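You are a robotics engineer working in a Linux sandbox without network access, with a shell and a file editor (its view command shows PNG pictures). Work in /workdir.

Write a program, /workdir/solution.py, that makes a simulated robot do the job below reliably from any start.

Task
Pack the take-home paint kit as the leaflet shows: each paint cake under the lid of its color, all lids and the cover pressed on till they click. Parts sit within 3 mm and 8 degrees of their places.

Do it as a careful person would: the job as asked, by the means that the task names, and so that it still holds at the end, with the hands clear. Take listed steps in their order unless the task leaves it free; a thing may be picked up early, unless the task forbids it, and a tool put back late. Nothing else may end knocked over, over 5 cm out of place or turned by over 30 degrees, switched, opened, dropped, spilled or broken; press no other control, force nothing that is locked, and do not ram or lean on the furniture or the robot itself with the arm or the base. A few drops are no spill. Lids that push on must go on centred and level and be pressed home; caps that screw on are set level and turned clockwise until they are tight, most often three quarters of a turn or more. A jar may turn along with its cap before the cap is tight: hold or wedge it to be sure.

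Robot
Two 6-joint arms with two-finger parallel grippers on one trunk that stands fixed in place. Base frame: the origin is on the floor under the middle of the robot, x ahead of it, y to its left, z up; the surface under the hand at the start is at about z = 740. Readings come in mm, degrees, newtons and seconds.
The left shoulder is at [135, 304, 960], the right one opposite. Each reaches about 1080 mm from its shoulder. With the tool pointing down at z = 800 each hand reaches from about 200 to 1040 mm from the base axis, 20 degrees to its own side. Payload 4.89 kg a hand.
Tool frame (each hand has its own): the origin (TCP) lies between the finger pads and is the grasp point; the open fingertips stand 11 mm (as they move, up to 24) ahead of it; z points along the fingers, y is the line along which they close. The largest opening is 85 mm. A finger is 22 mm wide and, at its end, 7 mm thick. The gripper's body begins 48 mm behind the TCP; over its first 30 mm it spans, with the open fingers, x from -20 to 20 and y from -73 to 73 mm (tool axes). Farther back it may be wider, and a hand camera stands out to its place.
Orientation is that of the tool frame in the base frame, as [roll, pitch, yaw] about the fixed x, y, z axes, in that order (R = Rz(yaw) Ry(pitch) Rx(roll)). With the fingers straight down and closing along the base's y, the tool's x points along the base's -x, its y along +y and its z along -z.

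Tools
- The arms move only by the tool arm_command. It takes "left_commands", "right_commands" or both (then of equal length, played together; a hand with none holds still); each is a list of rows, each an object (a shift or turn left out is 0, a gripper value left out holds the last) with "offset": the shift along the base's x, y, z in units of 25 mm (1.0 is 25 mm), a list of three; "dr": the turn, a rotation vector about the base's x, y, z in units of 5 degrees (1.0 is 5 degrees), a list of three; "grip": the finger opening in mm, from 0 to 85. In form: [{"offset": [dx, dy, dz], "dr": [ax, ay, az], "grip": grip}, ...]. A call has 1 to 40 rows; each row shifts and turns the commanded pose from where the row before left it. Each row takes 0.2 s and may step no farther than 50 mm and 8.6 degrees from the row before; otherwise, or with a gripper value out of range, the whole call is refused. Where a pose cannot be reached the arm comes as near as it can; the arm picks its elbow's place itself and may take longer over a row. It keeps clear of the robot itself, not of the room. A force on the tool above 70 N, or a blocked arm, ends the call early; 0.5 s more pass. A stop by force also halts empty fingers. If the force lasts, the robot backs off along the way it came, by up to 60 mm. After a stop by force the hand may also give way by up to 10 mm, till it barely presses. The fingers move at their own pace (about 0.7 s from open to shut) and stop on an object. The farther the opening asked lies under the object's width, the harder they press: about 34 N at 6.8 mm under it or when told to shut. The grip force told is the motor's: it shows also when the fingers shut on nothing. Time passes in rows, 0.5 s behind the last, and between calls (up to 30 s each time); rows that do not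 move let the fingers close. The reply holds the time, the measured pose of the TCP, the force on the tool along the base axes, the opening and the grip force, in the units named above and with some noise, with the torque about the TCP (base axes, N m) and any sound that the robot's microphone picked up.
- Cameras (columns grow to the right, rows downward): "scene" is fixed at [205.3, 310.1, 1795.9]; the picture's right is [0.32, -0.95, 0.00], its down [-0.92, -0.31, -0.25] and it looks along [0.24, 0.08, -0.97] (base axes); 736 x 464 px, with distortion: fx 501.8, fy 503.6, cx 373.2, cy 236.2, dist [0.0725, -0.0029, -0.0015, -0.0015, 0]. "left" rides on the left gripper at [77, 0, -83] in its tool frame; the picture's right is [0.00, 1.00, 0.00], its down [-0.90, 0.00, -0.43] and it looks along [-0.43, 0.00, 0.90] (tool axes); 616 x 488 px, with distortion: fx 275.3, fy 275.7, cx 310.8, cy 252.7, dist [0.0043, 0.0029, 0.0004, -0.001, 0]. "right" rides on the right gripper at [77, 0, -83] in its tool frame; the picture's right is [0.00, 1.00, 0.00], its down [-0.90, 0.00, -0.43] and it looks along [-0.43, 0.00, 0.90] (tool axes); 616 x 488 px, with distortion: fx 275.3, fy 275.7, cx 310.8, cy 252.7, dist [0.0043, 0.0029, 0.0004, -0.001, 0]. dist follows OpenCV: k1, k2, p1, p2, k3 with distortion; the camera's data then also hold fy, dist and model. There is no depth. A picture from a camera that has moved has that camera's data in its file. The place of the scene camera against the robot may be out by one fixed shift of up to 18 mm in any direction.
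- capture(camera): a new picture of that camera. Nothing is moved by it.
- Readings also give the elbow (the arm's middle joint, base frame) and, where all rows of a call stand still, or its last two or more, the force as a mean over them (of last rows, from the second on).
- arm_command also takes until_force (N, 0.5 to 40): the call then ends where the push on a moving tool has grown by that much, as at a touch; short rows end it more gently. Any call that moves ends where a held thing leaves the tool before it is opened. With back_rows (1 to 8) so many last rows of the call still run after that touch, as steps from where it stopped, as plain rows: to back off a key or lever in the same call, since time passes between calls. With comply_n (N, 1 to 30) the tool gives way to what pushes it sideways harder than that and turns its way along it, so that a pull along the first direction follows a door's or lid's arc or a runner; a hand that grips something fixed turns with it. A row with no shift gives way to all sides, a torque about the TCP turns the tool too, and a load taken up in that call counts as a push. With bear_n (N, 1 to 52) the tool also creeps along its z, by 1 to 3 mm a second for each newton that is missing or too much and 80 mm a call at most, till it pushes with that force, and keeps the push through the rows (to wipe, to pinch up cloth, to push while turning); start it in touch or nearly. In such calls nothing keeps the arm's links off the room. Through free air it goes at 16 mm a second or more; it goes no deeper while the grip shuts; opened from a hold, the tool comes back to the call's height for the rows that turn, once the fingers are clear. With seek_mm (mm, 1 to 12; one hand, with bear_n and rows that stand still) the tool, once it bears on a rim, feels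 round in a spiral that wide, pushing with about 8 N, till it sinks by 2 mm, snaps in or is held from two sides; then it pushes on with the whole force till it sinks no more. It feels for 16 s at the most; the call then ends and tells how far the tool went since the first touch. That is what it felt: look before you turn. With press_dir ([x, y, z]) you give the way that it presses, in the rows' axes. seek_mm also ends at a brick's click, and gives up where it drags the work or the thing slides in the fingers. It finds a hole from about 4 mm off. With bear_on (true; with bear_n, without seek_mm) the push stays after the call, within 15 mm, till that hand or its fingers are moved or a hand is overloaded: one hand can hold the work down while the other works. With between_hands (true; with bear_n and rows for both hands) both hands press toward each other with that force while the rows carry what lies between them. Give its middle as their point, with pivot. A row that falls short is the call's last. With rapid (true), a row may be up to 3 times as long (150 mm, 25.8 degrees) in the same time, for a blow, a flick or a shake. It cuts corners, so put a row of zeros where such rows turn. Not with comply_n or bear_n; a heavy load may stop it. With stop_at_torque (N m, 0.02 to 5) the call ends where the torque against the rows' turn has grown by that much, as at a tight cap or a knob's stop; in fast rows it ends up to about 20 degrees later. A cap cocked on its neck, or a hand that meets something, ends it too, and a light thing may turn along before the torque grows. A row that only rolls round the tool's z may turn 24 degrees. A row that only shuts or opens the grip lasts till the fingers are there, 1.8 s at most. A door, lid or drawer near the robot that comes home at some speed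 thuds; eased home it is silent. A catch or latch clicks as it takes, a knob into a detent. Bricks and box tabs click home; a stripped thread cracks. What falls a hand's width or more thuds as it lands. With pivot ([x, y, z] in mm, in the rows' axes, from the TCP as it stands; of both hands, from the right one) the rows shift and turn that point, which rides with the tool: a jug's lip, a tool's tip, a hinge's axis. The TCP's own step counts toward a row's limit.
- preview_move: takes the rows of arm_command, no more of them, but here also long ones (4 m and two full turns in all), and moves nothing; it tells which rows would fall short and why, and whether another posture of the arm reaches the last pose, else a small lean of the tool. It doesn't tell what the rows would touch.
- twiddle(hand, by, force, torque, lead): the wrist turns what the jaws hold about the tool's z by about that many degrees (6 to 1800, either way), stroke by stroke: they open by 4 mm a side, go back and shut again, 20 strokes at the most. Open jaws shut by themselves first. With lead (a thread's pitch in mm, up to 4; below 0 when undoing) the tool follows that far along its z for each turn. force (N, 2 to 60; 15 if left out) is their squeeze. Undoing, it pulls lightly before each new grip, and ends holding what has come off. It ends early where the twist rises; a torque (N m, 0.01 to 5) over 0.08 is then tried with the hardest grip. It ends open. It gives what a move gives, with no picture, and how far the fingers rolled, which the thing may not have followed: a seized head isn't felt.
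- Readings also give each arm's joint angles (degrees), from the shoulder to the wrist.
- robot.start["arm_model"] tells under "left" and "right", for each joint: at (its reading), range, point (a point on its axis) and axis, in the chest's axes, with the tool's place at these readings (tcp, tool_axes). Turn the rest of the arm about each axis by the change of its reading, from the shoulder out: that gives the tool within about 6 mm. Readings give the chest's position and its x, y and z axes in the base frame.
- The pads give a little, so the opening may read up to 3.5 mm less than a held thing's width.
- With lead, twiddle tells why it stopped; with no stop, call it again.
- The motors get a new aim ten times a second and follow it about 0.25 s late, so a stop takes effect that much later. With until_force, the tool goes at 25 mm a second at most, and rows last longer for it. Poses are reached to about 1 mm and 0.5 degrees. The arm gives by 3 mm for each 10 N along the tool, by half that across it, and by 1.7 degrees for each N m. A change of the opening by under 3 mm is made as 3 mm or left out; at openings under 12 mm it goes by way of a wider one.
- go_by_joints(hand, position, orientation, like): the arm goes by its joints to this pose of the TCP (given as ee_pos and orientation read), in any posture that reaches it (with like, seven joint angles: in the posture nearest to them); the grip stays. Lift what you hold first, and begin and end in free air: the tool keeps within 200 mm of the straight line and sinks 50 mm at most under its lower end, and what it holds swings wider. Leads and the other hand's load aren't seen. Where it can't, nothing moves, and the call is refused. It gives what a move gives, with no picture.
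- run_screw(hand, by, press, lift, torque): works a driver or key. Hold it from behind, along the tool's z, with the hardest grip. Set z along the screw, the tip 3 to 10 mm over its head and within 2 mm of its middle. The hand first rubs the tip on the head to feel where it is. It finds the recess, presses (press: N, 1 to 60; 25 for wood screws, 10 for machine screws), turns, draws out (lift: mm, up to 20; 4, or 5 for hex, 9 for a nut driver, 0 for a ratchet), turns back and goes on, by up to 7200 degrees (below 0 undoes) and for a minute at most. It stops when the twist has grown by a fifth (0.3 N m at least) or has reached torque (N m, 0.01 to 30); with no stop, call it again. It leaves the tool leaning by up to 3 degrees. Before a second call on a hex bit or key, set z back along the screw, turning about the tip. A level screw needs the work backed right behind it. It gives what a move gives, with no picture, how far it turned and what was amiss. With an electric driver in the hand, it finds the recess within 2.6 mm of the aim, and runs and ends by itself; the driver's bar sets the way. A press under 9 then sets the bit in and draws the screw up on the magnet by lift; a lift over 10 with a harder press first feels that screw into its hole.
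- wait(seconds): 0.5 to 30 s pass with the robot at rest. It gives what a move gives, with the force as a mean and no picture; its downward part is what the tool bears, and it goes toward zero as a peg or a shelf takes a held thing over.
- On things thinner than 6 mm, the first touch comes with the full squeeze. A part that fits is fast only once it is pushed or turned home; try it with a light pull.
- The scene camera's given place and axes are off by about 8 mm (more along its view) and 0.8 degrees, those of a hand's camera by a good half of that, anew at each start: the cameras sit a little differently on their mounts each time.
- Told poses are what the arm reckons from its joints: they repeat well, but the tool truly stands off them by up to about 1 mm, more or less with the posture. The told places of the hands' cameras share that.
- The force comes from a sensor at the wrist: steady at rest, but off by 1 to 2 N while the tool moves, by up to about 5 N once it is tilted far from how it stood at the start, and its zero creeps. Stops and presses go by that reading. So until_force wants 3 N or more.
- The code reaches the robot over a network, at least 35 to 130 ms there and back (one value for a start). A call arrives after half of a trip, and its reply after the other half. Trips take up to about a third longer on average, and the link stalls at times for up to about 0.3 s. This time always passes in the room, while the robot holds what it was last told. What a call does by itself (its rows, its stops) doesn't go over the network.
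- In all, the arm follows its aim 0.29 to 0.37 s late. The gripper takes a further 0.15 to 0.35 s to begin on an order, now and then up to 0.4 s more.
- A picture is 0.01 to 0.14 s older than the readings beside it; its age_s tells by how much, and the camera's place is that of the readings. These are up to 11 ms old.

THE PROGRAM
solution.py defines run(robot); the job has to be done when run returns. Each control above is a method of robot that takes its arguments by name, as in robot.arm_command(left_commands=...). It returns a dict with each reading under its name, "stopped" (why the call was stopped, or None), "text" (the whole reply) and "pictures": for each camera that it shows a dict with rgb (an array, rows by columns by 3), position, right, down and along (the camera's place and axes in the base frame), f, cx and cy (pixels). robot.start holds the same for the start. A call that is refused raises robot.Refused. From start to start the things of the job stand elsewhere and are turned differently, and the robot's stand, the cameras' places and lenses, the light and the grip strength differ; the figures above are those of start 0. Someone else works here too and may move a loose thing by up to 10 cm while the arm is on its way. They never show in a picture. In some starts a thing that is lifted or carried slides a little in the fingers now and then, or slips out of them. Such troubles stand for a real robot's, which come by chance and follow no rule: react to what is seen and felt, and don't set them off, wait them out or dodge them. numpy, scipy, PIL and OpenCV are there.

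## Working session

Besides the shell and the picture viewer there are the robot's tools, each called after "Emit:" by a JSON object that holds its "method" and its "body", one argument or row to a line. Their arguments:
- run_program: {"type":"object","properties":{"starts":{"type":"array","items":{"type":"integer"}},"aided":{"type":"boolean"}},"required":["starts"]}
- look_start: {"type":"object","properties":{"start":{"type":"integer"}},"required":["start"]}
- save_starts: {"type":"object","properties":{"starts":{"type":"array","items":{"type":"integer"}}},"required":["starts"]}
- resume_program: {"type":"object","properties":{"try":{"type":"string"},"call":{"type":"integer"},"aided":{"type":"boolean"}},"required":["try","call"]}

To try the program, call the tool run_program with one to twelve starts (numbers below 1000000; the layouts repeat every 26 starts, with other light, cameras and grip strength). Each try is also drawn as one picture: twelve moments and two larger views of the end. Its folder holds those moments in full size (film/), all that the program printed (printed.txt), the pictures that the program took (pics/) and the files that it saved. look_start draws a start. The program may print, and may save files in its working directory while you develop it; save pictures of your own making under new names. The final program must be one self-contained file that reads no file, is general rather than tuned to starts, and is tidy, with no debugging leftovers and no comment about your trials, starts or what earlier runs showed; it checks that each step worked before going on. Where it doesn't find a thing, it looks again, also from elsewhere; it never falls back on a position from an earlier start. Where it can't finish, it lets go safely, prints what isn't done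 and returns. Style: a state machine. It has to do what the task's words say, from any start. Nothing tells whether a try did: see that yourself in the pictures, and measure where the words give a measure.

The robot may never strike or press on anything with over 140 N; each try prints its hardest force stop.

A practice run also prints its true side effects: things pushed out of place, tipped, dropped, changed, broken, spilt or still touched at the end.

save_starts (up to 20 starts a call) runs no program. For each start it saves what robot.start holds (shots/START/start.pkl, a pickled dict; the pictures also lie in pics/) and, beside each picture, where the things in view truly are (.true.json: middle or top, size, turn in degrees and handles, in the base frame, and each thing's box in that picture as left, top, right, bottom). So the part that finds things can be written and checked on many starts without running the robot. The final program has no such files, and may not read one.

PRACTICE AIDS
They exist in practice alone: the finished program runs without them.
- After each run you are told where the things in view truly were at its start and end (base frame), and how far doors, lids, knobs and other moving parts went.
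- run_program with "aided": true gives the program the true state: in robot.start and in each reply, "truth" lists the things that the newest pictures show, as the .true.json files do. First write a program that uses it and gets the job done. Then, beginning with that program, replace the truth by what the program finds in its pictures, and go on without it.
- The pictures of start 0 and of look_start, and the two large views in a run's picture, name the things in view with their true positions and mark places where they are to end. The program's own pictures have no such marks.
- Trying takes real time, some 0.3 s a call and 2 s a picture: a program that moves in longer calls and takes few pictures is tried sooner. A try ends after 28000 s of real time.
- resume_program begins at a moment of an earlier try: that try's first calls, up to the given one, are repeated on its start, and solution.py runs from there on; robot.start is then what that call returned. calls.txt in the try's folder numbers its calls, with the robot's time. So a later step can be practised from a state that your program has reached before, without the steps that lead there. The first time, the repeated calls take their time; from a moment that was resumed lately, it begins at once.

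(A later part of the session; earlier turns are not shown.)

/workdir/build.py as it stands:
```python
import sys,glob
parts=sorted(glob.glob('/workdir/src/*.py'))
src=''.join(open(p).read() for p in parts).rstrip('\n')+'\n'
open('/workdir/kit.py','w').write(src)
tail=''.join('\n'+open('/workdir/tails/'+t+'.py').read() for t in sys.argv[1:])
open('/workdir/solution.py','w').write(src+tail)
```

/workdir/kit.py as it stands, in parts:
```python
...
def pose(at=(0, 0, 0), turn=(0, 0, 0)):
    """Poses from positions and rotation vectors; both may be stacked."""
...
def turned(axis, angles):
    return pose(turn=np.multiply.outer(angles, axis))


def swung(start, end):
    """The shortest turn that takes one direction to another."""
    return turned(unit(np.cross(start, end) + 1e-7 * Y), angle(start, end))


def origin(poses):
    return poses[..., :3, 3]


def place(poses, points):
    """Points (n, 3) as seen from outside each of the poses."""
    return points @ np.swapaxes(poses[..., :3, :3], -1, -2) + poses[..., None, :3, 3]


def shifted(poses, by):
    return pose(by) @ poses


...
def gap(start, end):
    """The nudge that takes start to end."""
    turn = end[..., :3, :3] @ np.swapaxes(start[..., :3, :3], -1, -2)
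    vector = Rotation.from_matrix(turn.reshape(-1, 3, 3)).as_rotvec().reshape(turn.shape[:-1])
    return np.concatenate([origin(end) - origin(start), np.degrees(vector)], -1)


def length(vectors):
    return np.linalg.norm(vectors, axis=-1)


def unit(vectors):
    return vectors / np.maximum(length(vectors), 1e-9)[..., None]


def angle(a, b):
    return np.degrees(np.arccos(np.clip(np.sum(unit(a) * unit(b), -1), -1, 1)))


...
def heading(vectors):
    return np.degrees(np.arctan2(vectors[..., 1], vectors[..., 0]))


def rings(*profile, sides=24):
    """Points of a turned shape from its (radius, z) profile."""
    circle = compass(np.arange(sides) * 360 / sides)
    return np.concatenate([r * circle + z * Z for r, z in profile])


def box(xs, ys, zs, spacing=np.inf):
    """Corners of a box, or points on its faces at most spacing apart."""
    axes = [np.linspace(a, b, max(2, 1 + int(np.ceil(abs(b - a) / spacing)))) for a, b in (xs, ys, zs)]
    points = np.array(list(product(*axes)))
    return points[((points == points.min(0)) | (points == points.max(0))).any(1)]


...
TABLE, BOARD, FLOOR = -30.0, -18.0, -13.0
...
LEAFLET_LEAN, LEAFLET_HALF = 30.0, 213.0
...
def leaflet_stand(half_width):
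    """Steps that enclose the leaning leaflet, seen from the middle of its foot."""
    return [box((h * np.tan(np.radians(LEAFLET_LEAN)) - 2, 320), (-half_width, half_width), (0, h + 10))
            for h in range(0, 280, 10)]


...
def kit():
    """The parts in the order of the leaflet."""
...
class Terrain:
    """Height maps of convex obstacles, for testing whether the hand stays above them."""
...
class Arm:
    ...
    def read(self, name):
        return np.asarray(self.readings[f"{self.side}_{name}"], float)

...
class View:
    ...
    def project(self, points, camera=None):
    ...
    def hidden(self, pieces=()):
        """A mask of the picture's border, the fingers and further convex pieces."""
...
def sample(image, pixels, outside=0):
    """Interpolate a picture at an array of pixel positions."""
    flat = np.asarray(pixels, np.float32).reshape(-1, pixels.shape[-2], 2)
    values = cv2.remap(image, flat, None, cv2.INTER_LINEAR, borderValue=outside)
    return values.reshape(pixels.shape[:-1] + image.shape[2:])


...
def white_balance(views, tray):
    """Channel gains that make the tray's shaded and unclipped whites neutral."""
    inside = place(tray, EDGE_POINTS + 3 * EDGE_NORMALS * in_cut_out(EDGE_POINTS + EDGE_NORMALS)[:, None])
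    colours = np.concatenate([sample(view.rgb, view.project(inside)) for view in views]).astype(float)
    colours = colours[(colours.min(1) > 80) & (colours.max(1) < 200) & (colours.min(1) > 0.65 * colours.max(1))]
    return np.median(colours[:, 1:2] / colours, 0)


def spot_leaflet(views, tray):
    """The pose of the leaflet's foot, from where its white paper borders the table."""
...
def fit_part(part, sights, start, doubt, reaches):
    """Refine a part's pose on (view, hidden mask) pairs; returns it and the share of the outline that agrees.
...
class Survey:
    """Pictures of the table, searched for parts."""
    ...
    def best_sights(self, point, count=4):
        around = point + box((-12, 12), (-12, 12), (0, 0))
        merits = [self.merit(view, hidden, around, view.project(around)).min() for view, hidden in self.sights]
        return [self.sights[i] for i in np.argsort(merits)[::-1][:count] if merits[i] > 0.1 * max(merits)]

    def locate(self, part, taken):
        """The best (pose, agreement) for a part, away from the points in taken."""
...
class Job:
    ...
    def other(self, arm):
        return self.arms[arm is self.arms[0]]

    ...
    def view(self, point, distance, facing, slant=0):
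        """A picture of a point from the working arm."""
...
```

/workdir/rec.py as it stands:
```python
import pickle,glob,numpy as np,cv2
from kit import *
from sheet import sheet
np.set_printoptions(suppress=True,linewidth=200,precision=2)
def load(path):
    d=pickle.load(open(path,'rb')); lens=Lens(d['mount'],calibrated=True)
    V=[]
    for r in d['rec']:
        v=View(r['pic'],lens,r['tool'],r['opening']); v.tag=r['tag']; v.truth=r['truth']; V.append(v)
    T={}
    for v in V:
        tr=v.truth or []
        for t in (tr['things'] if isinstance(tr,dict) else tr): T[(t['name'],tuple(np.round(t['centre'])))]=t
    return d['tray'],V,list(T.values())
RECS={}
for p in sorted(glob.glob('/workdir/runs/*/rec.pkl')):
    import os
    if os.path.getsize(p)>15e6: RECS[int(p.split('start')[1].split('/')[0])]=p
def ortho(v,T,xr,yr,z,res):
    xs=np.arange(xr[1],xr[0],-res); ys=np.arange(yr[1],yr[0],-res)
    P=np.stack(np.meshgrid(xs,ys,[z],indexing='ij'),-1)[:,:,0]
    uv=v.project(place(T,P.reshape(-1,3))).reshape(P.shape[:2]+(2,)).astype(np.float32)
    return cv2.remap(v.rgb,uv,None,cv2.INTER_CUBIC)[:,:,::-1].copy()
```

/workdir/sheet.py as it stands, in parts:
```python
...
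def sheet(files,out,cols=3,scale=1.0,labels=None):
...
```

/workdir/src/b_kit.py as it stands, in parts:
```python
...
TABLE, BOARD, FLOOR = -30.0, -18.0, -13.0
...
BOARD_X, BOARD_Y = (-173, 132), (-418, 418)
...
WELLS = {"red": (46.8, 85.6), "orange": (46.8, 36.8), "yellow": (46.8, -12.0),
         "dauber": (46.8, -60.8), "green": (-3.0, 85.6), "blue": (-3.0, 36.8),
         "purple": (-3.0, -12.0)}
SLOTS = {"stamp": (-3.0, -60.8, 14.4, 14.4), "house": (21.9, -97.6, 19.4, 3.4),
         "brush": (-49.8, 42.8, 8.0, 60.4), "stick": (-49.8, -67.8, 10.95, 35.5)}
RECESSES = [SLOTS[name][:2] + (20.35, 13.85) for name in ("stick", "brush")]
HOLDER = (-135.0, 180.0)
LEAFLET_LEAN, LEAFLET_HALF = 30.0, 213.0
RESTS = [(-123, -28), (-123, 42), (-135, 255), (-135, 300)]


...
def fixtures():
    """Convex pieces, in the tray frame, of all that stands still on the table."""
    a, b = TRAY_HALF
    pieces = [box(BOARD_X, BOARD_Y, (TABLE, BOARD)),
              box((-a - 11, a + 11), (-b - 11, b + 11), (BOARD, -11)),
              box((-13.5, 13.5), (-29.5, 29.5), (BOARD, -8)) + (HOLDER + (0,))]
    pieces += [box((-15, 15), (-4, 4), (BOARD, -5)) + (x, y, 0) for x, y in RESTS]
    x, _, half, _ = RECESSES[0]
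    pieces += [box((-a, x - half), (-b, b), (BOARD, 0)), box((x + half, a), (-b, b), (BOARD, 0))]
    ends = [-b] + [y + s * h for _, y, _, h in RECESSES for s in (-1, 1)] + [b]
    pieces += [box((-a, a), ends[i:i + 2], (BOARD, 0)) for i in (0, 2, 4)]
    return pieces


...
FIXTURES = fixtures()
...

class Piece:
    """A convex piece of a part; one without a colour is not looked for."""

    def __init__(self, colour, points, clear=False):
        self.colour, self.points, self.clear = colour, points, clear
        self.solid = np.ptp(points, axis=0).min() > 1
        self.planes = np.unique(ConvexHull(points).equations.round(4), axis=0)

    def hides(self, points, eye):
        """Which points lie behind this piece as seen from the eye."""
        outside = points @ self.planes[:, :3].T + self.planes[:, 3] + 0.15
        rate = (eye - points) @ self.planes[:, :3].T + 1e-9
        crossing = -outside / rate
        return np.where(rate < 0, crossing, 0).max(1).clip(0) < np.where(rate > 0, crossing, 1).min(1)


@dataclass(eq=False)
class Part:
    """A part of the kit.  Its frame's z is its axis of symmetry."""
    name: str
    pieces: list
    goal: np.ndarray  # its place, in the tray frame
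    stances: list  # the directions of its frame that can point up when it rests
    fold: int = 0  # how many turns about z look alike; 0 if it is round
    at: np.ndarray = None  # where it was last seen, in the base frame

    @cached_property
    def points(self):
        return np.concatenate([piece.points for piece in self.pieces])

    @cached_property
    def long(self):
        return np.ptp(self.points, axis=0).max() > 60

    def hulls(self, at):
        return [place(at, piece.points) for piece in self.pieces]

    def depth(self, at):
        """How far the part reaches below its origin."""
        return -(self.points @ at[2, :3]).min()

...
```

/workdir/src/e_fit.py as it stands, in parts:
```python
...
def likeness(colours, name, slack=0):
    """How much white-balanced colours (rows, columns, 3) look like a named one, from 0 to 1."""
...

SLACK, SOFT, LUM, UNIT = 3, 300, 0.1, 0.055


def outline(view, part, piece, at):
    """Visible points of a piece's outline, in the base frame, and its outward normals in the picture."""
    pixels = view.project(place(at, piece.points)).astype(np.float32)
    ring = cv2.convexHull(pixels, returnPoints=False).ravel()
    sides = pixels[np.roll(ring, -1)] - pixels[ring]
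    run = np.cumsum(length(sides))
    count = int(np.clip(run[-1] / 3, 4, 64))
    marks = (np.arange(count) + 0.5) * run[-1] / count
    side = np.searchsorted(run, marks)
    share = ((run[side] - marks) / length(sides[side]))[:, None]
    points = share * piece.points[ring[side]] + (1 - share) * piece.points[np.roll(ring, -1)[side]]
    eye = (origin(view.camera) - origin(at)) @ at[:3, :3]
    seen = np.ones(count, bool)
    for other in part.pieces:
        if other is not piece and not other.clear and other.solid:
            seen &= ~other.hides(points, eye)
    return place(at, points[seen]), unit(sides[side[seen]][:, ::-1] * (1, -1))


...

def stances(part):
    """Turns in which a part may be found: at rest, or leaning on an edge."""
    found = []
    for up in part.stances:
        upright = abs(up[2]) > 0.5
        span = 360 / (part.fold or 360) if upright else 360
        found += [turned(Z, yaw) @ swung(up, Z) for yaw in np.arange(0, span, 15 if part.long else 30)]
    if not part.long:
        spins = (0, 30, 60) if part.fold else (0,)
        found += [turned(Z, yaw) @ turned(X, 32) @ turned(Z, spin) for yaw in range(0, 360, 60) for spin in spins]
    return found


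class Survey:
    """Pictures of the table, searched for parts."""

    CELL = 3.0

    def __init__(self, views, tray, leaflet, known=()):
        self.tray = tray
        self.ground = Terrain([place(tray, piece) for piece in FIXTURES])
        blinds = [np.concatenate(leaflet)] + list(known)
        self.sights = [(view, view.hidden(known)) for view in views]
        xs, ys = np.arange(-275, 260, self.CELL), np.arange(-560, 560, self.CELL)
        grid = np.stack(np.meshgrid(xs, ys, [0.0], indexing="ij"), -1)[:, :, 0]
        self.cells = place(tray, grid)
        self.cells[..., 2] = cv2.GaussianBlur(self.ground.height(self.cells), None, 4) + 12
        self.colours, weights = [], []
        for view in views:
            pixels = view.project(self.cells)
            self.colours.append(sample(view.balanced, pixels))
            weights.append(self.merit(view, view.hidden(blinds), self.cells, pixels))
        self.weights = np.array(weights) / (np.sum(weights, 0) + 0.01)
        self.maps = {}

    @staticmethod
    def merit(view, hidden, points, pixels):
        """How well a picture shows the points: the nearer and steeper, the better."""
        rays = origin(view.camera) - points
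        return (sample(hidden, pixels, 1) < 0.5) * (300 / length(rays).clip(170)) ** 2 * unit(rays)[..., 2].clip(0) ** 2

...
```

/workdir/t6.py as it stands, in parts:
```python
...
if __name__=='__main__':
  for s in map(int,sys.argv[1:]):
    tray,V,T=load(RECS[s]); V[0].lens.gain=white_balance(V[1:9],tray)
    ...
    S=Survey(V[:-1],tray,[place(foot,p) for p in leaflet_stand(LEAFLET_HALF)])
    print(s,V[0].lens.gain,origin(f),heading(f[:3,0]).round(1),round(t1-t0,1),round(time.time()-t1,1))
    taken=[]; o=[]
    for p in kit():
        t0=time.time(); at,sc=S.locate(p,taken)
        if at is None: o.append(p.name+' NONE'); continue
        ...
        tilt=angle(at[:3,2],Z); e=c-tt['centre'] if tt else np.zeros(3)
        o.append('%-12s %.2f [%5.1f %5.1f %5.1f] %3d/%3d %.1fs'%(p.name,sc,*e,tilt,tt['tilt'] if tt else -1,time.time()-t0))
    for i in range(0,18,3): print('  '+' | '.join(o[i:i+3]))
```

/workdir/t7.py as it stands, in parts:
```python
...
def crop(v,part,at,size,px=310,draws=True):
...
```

```bash
cd /workdir; cat > t10.py <<'E'
from t7 import *
K={p.name:p for p in kit()}; I=[]
for s in (0,8,6,2):
    tray,V,T=load(RECS[s]); V[0].lens.gain=white_balance(V[1:9],tray)
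    foot=spot_leaflet([V[-1]],tray); S=Survey(V[:-1],tray,[place(foot,p) for p in leaflet_stand(LEAFLET_HALF)])
    p=K['cover']; at,sc=S.locate(p,[]); W=S.best_sights(origin(at))
    at=pose(np.append(origin(at)[:2],origin(tray)[2]+BOARD+57),heading(at[:3,0])*Z)
    at,sc=fit_part(p,W,at,(3,3,3,.01,.01,5),(5,3,2,2)); print(s,origin(at),origin(tray),sc,[t for t in T if 'cover' in t['name']])
    for v,h in W[:2]: I+=[crop(v,p,at,100,480),crop(v,p,at,320,480)]
sheet(I[:12],'v/a.png',4)
E
python t10.py
```

```text
0 [566.03 804.21 805.17] [506.41 495.4  769.06] 0.27870165973062166 []
8 [382.   352.59 812.35] [504.05 546.89 768.34] 0.08217607871961599 []
6 [1028.63  286.28  806.13] [812.66  98.13 769.17] 0.4978714210194542 []
2 [647.13  65.14 808.48] [778.2   62.86 768.34] 0.11788860428990004 []
```

View /workdir/v/a.png

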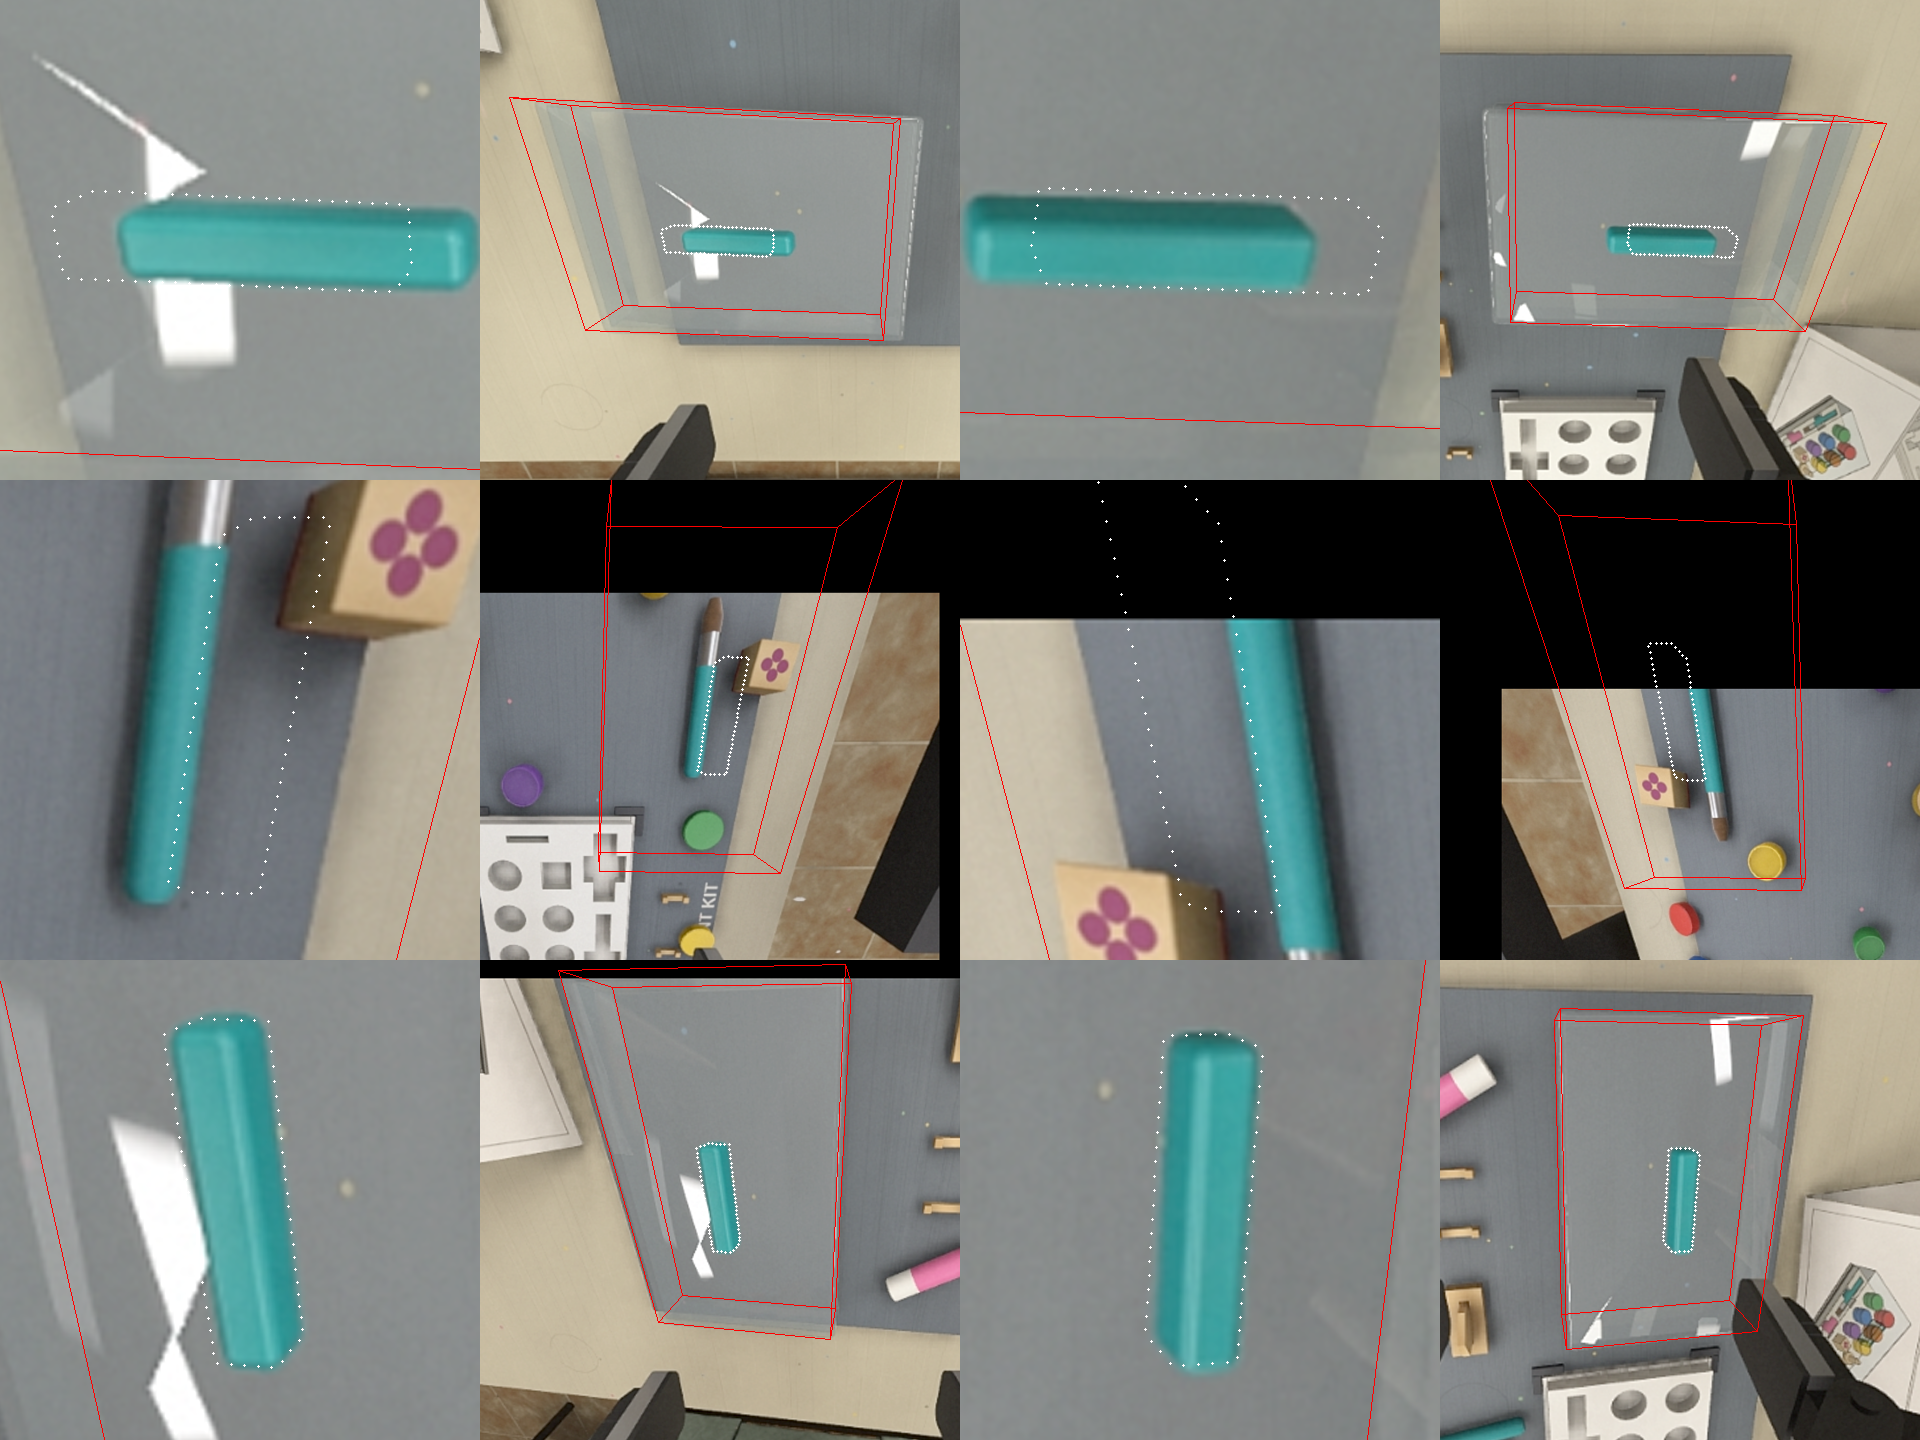

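```bash
cd /workdir; python - <<'E'
s=open('/workdir/src/b_kit.py').read()
a=s.index("class Piece:")
s=s[:a]+'''class Piece:
    """A convex piece of a part; one without a colour is not looked for."""

    def __init__(self, colour, *points, clear=False):
        self.colour, self.points = colour, np.concatenate(points)
        self.planes = np.unique(ConvexHull(self.points).equations.round(4), axis=0)
        self.opaque = not clear

    def outside(self, points):
        """How far points lie outside each of the piece's faces."""
        return points @ self.planes[:, :3].T + self.planes[:, 3]

    def hides(self, points, eye):
        """Which points lie behind this piece as seen from the eye."""
        rate = (eye - points) @ self.planes[:, :3].T + 1e-9
        crossing = -(self.outside(points) + 0.15) / rate
        return np.where(rate < 0, crossing, 0).max(1).clip(0) < np.where(rate > 0, crossing, 1).min(1)


@dataclass(eq=False)
class Hold:
    """Two opposite sides of a part's first piece that the pads can take."""
    width: float
    xs: tuple  # the sides' extent across the part's axis
    zs: tuple  # and along it
    spin: float = 0  # about the part's z; at 0 the fingers close along its y


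@dataclass(eq=False)
class Part:
    """A part of the kit.  Its frame's z is its axis of symmetry."""
    name: str
    pieces: list
    holds: list
    goal: np.ndarray  # its place, in the tray frame
    entry: float  # how far above its place it first meets the rim
    stances: list  # the directions of its frame that can point up when it rests
    fold: int = 0  # how many turns about z look alike; 0 if it is round
    hollow: tuple = None  # (radius, z) of the recess that tells its two ends apart
    click: float = 0  # the most force for pressing it on, if it clicks
    drop: float = 0  # how far above its place it is let go
    at: np.ndarray = None  # where it was last seen, in the base frame
    done: bool = False
    setbacks: int = 0

    @cached_property
    def points(self):
        return np.concatenate([piece.points for piece in self.pieces])

    @cached_property
    def shell(self):
        return box(*zip(self.points.min(0), self.points.max(0)), 16)

    @cached_property
    def long(self):
        return np.ptp(self.points, axis=0).max() > 60

    def hulls(self, at):
        return [place(at, piece.points) for piece in self.pieces]

    def depth(self, at):
        """How far the part reaches below its origin."""
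        return -(self.points @ at[2, :3]).min()

    def spins(self):
        return turned(Z, np.arange(0, 360, 360 / (self.fold or 24)))

    def error(self, at, goal):
        """How far a pose is from a goal, as (shift, turn) and up to the part's symmetry."""
        turn = length(gap(at, goal @ self.spins())[:, 3:]).min() if self.fold else angle(at[:3, 2], goal[:3, 2])
        return length(origin(at) - origin(goal)), turn


def kit():
    """The parts in the order of the leaflet."""
    def home(xy, z, turn=(0, 0, 0)):
        return pose((xy[0], xy[1], FLOOR + z), turn)

    def cake(paint):
        shape = rings((14.5, -14), (16, -12.5), (16, 12.5), (14.5, 14))
        return Part(f"{paint} cake", [Piece(paint, shape)], [Hold(32, (0, 0), (-12.5, 12.5))],
                    home(WELLS[paint], 14), 13, [Z, X], hollow=(14.0, 14))

    def lid(paint):
        shape = rings((18.5, -5), (18.5, 3.9), (17.4, 5))
        return Part(f"{paint} lid", [Piece(paint, shape)], [Hold(37, (0, 0), (-5, 4))],
                    home(WELLS[paint], 26.5), 6.5, [Z, X], hollow=(16.3, -5), click=30)

    gable = [(x, y, z) for x, z in [(-19, -20), (19, -20), (-19, 6), (19, 6), (0, 20)] for y in (-3, 3)]
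    house = Part("house", [Piece("wood", np.array(gable))],
                 [Hold(6, (-19, 19), (-20, 10)), Hold(38, (-2, 2), (-20, 6), 90)],
                 home(SLOTS["house"], 20), 13, [Z, Y], fold=2)
    petals = [Piece("pink", rings((3.6, 15.8), (3.6, 16), sides=8) + 5.85 * way, clear=True) for way in (X, Y, -X, -Y)]
    stamp = Part("stamp", [Piece("wood", box((-13.7, 13.7), (-13.7, 13.7), (-13.5, 15.8))),
                           Piece("red", box((-12, 12), (-12, 12), (-16, -13.5)))] + petals,
                 [Hold(28, (-13, 13), (-13, 15))], home(SLOTS["stamp"], 16), 13, [Z, X, -Z], fold=4)
    dauber = Part("dauber", [Piece("wood", rings((7.25, 0), (7.25, 17), (5.25, 19.5))),
                             Piece("wood", rings((15.75, -3), (15.75, 0))),
                             Piece("yellow", rings((14.5, -19.5), (16, -17.5), (16, -3)))],
                  [Hold(14.5, (0, 0), (0, 17))], home(WELLS["dauber"], 19.5), 13, [Z, X, -Z])
    stick = Part("stick", [Piece("pink", rings((9.2, -35), (10.6, -33.5), (10.6, 13))),
                           Piece("white", rings((10.6, 13), (10.6, 33.5), (10.3, 35)), clear=True)],
                 [Hold(21, (0, 0), (-33, 13))], home(SLOTS["stick"], 10.5, 90 * X), 12, [X, Z, -Z], drop=1.5)
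    brush = Part("brush", [Piece("teal", rings((4.5, -60), (7.5, -55.5), (7.5, 19.5))),
                           Piece(None, rings((7.5, 19.5), (7.5, 40))),
                           Piece("brown", rings((6.5, 40), (6, 51.5), (3, 60)))],
                 [Hold(15, (0, 0), (-30, 19))], home(SLOTS["brush"], 7.5, 90 * X), 12, [X], drop=3)
    handle = Piece("teal", box((-33, 33), (-5.2, 5.2), (-9, 7.2)), box((-31.2, 31.2), (-7, 7), (-9, 7.2)),
                   box((-31.2, 31.2), (-5.2, 5.2), (-9, 9)))
    cover = Part("cover", [handle, Piece(None, box((-115.5, 115.5), (-77.5, 77.5), (-57, -9)), clear=True)],
                 [Hold(14, (-30, 30), (-9, 6)), Hold(66, (-4, 4), (-9, 6), 90)],
                 home((0, 0), 58, 90 * Z), 12, [Z], fold=2, click=50)
    paints = ["yellow", "orange", "red", "purple", "blue", "green"]
    return ([cake(paint) for paint in paints] + [lid(paint) for paint in paints[3:] + paints[:3]]
            + [house, stamp, dauber, stick, brush, cover])

'''
s=s.replace('''    pieces = [box(BOARD_X, BOARD_Y, (TABLE, BOARD)),
              box((-a - 11, a + 11), (-b - 11, b + 11), (BOARD, -11)),
              box((-13.5, 13.5), (-29.5, 29.5), (BOARD, -8)) + (HOLDER + (0,))]
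    pieces += [box((-15, 15), (-4, 4), (BOARD, -5)) + (x, y, 0) for x, y in RESTS]
''','''    pieces = STANDS + [box(BOARD_X, BOARD_Y, (TABLE, BOARD)), box((-a - 9, a + 9), (-b - 9, b + 9), (BOARD, -11))]
''')
s=s.replace('''HOLDER = (-135.0, 180.0)
''','''HOLDER = pose((-135, 180, BOARD), 90 * Z)  # in which the house stands at first
''')
s=s.replace('''RESTS = [(-123, -28), (-123, 42), (-135, 255), (-135, 300)]
''','''STANDS = [place(HOLDER, box((-29.5, 29.5), (-13.5, 13.5), (0, 10)))] + [
    box((x - 15, x + 15), (y - 4, y + 4), (BOARD, -5)) for x, y in [(-123, -28), (-123, 42), (-135, 255), (-135, 300)]]
''')
open('/workdir/src/b_kit.py','w').write(s)

s=open('/workdir/src/e_fit.py').read()
s=s.replace("if other is not piece and not other.clear and other.solid:","if other is not piece and other.opaque:")
s=s.replace("SLACK, SOFT, LUM, UNIT = 3, 300, 0.1, 0.055\n\n\n","").replace("SLACK","3").replace("SOFT","300").replace("LUM","0.1").replace("UNIT","0.055")
a=s.index("def stances(part):")
s=s[:a]+'''def stances(part):
    """Turns in which a part may be found: at rest, or leaning on an edge."""
    found = []
    for up in part.stances:
        span = 360 / (part.fold or 360) if abs(up[2]) > 0.5 else 360
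        found += [turned(Z, yaw) @ swung(up, Z) for yaw in np.arange(0, span, 15 if part.long else 30)]
    if not part.long:
        spins = (0, 30, 60) if part.fold else (0,)
        found += [turned(Z, yaw) @ turned(X, 32) @ turned(Z, spin) for yaw in range(0, 360, 60) for spin in spins]
    return found


def levelled(part, at, within):
    """The pose turned into the nearest stance, or None if none is that near."""
    up = at[2, :3]
    sides = [X, Y, -X, -Y] if part.fold else [unit(up * (1, 1, 0) + 1e-6 * X)]
    nearest = min([Z, -Z] + sides, key=lambda way: angle(way, up))
    return at @ swung(nearest, up) if angle(nearest, up) < within else None


class Survey:
    """Pictures of the table, searched for parts."""

    CELL = 3.0

    def __init__(self, views, tray, leaflet, packed):
        self.tray, self.leaflet = tray, np.concatenate(leaflet)
        self.ground = Terrain([place(tray, piece) for piece in FIXTURES])
        self.known = [place(tray, stand) for stand in STANDS] + packed
        self.sights = [(view, view.hidden(self.known)) for view in views]
        self.levels = {}

    @staticmethod
    def merit(view, hidden, points):
        """How well a picture shows the points: the nearer and steeper, the better."""
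        rays = origin(view.camera) - points
        seen = sample(hidden, view.project(points), 1) < 0.5
        return seen * (300 / length(rays).clip(170)) ** 2 * unit(rays)[..., 2].clip(0) ** 2

    def level(self, height):
        """A grid at some height over the ground, and each picture's colours and weights on it."""
        if height not in self.levels:
            xs, ys = np.arange(-275, 260, self.CELL), np.arange(-560, 560, self.CELL)
            cells = place(self.tray, np.stack(np.meshgrid(xs, ys, [0.0], indexing="ij"), -1)[:, :, 0])
            cells[..., 2] = cv2.GaussianBlur(self.ground.height(cells), None, 4) + height
            colours = [sample(view.balanced, view.project(cells)) for view, _ in self.sights]
            weights = [self.merit(view, view.hidden(self.known + [self.leaflet]), cells) for view, _ in self.sights]
            self.levels[height] = cells, colours, weights / (np.sum(weights, 0) + 0.01)
        return self.levels[height]

    def spots(self, part):
        """Places on the ground where the colours suit a part, best first."""
        height = 57 if part.name == "cover" else 12
        cells, colours, weights = self.level(height)

        def votes(colour, spread):
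            alike = sum(w * likeness(c, colour) for w, c in zip(weights, colours))
            return cv2.GaussianBlur(alike, None, spread / self.CELL)

        main, *others = dict.fromkeys(piece.colour for piece in part.pieces if piece.colour)
        score = votes(main, 18 if part.long else 8)
        if main == "wood" and others:
            score *= np.minimum(1, 0.25 + 12 * sum(votes(colour, 14) for colour in others))
        tops = np.argwhere((score == cv2.dilate(score, np.ones((7, 7)))) & (score > 0.06))
        return [cells[i, j] - height * Z for i, j in sorted(tops, key=lambda top: -score[tuple(top)])]

    def best_sights(self, point, count=4):
        around = point + box((-12, 12), (-12, 12), (0, 0), 12)
        merits = np.array([self.merit(view, hidden, around) for view, hidden in self.sights])
        merits = merits.min(1) + 0.3 * merits.mean(1)
        return [self.sights[i] for i in np.argsort(-merits)[:count] if merits[i] > max(0.03, 0.1 * merits.max())]

    def refine(self, part, at):
        """Fit a part near a pose; one that seems to rest flat is taken to do so."""
        sights = self.best_sights(place(at, part.points).mean(0) + 10 * Z)
        if not sights:
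            return at, np.nan
        at, agreement = fit_part(part, sights, at, (9, 9, 9, 30, 30, 30), (6, 4, 2, 2))
        flat = levelled(part, at, 14)
        if flat is not None:
            ground = self.ground.height(place(flat, 0.7 * part.points)).max()
            flat[2, 3] = ground + part.depth(flat)
            if abs(flat[2, 3] - at[2, 3]) < 5:
                rest = fit_part(part, sights, flat, (9, 9, 0.01, 0.01, 0.01, 30), (4, 2, 2))
                if rest[1] > 0.8 * agreement:
                    return rest[0], max(rest[1], agreement)
        return at, agreement

    def locate(self, part, taken):
        """The best (pose, agreement) for a part, away from the points in taken."""
        best = (None, 0)
        free = [spot for spot in self.spots(part) if all(length((spot - point)[:2]) > 16 for point in taken)]
        for spot in free[:5]:
            sights = self.best_sights(spot + 12 * Z, 3)
            fits = []
            for turn in stances(part) if sights else ():
                middle = turn[:3, :3] @ part.pieces[0].points.mean(0) * (part.long, part.long, 0)
                start = shifted(turn, spot - middle + part.depth(turn) * Z)
                fits.append(fit_part(part, sights, start, (6, 6, 4, 12, 12, 12), (11, 6, 3)))
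            for at, _ in sorted(fits, key=lambda fit: -fit[1])[:3]:
                best = max(best, self.refine(part, at), key=lambda fit: fit[1])
            if best[1] > 0.7:
                break
        return best

'''
open('/workdir/src/e_fit.py','w').write(s)
s=open('t6.py').read()
s=s.replace("leaflet_stand(LEAFLET_HALF)])","leaflet_stand(LEAFLET_HALF)],[])")
s=s.replace("at,sc=S.locate(p,taken)","at,sc=S.locate(p,taken) if p.name!='house' else S.refine(p,tray@HOLDER@pose(20*Z))")
s=s.replace("        o.append('%-12s","        found[s,p.name]=at\n        if tt and length(e)>20: e*=0\n        if not(sc>.68 and length(e)<3.3 and (not tt or abs(min(tilt,180-tilt)-(tt['tilt'] if p.name not in('stick','brush') else 90-tt['tilt']))<3)): o.append('%-12s")
s=s.replace("for i in range(0,18,3)","for i in range(0,len(o),3)").replace("  for s in map","  found={}\n  for s in map")
s=s.replace("heading(f[:3,0]).round(1),","heading(f[:3,0]).round(1),(lambda g:(origin(g)[:2],heading(g[:3,0]).round(1)))(np.linalg.inv(tray)@spot_leaflet(V[9:-1],tray)),")
s+="    found[s,'tray']=tray; found[s,'foot']=foot\n  pickle.dump(found,open('found.pkl','wb'))\n"
open('t6.py','w').write(s)
E
python build.py; time python t6.py 0 1 2 3 4 5 6 7 8 9 10 14
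```

```text
0 [0.96 1.   1.11] [199. -14. -30.] -3.5 (array([197., -12.]), np.float64(-3.5)) 0.1 0.4
  green cake   0.75 [  2.4   0.6  -2.7]  90/ 90 0.3s | purple lid   0.85 [  0.0  -0.0  -0.0]  26/  0 0.1s | house        0.00 [  1.4   0.4  -0.9]   0/  0 0.0s
  stamp        0.54 [  1.0   0.2  -1.8]  97/ 90 4.5s | dauber       0.53 [  1.6   0.4  -0.5]   0/  0 2.1s | brush        0.55 [ -0.0   0.0  -0.0]  89/  0 0.7s
  cover        0.65 [  0.0   0.0   0.0]   0/ -1 0.4s
1 [0.99 1.   1.02] [181. -78. -30.] 1.5 (array([179., -72.]), np.float64(1.0)) 0.1 0.4
  blue cake    0.67 [ -0.4  -0.7  -1.5]   0/  0 0.3s | purple lid   0.60 [ -2.1  -1.7  -3.4] 127/  0 0.2s | blue lid     0.65 [ -0.7  -1.9  -1.5]   0/  0 0.2s
  house        0.00 [ -1.5  -1.8  -1.5]   0/  0 0.0s | stamp        0.59 [ -1.2  -2.0  -2.4]  28/ 26 4.3s | dauber       0.57 [ -0.8  -0.6  -1.0]   0/  0 2.0s
  brush        0.61 [ -1.2  -2.2  -2.3]  78/ 14 0.7s
2 [0.96 1.   1.04] [181.  90. -30.] -0.5 (array([181.,  90.]), np.float64(-0.5)) 0.1 0.4
  green cake   0.63 [  1.7  -0.7  -0.0]  90/ 90 0.3s | house        0.00 [  0.0  -0.4  -1.7]   0/  0 0.0s | dauber       0.60 [  0.6   0.4  -1.2]   0/  0 2.1s
3 [0.96 1.   1.05] [173.   6. -30.] -3.5 (array([173.,   8.]), np.float64(-3.5)) 0.1 0.4
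  red cake     0.73 [ -2.5  -3.5  -5.7]  84/ 90 0.2s | house        0.00 [ -0.2  -1.8  -0.5]   0/  0 0.0s | dauber       0.62 [  0.3  -1.9  -0.1]   0/  0 1.9s
4 [0.91 1.   1.09] [191.  72. -30.] -0.5 (array([191.,  72.]), np.float64(-1.0)) 0.1 0.5
  purple lid   0.73 [  0.0  -0.0   0.0]   0/ 34 0.2s | house        0.57 [  1.5  -0.6  -0.2]   1/  0 0.0s | stamp        0.52 [  0.1  -0.7  -0.3]  90/ 90 3.6s
  dauber       0.65 [  0.5  -0.6   0.6]   0/  0 1.6s
5 [1.   1.   1.01] [187. -84. -30.] -8.5 (array([187., -82.]), np.float64(-9.0)) 0.1 0.4
  purple lid   0.83 [  0.0   0.0  -0.0]  31/  0 0.2s | orange lid   0.76 [ -1.2   0.9   3.5]  16/  0 0.1s | house        0.66 [ -1.2   0.4  -0.3]   0/  0 0.0s
  dauber       0.66 [ -0.4   0.1   1.2]  33/ 31 2.0s
6 [0.95 1.   1.09] [177.  54. -30.] 4.5 (array([175.,  54.]), np.float64(4.5)) 0.1 0.5
  green lid    0.67 [ -1.4  -1.8  -0.9]   0/  0 0.2s | house        0.56 [ -1.4  -1.2  -1.3]   2/  0 0.0s | stamp        0.67 [ -0.7  -1.4  -0.9]   0/  0 4.5s
  dauber       0.59 [ -0.7  -0.8  -0.4]   0/  0 1.9s
7 [0.97 1.   1.03] [153.   2. -30.] -0.0 (array([153.,   0.]), np.float64(-0.0)) 0.1 0.4
  yellow cake  0.78 [ -1.0  -2.2  -3.9]  91/ 90 0.4s | green cake   0.69 [ -0.3  -1.1  -3.6]  26/ 29 0.3s | purple lid   0.76 [ -0.1  -2.2  -4.1]  26/ 26 0.1s
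  orange lid   0.84 [ -0.8  -1.3  -3.3]  33/ 34 0.1s | house        0.00 [ -0.3  -1.2  -2.1]   0/  0 0.0s | dauber       0.54 [  0.1  -1.0  -1.6]   0/  0 1.8s
  brush        0.45 [  0.0   0.0  -0.0]  93/  0 0.6s | cover        0.68 [  0.0   0.0   0.0]  24/ -1 0.4s
8 [0.97 1.   1.04] [177.  94. -30.] -2.5 (array([177.,  92.]), np.float64(-2.0)) 0.1 0.4
  house        0.00 [ -1.4   1.5  -1.7]   0/  0 0.0s | dauber       0.57 [ -1.0   2.2  -1.2]   0/  0 1.6s | cover        0.65 [  0.0   0.0   0.0]   0/ -1 0.4s
9 [0.96 1.   1.1 ] [175. -12. -30.] -1.0 (array([175., -10.]), np.float64(-1.5)) 0.1 0.4
  green cake   0.68 [  0.5   0.9  -0.0]  89/ 90 0.3s | house        0.64 [ -0.0   1.2  -0.9]   1/  0 0.0s | dauber       0.57 [ -0.5   1.9  -1.0]   0/  0 1.5s
  brush        0.48 [  0.0   0.0  -0.0]  91/  0 0.8s
10 [0.89 1.   1.1 ] [201.   2. -30.] -4.0 (array([197.,   0.]), np.float64(-3.5)) 0.1 0.4
  house        0.00 [ -1.1  -1.4  -1.4]   0/  0 0.0s | dauber       0.59 [ -0.5  -0.4  -1.0]   0/  0 1.7s | stick        0.61 [ -0.7  -1.3  -1.6]  73/ 16 0.3s
  brush        0.86 [ -0.2  -2.4  -0.6]  89/109 0.6s
14 [0.93 1.   1.08] [193. -64. -30.] -0.5 (array([191., -64.]), np.float64(-0.0)) 0.1 0.4
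  house        0.61 [  1.4   0.8  -1.9]   1/  0 0.0s | dauber       0.65 [  1.1   1.3  -0.8]   0/  0 1.5s | brush        0.80 [  1.6   0.9  -0.8]  89/ 18 0.4s
real	1m41.009s
user	1m39.892s
sys	0m0.780s
```

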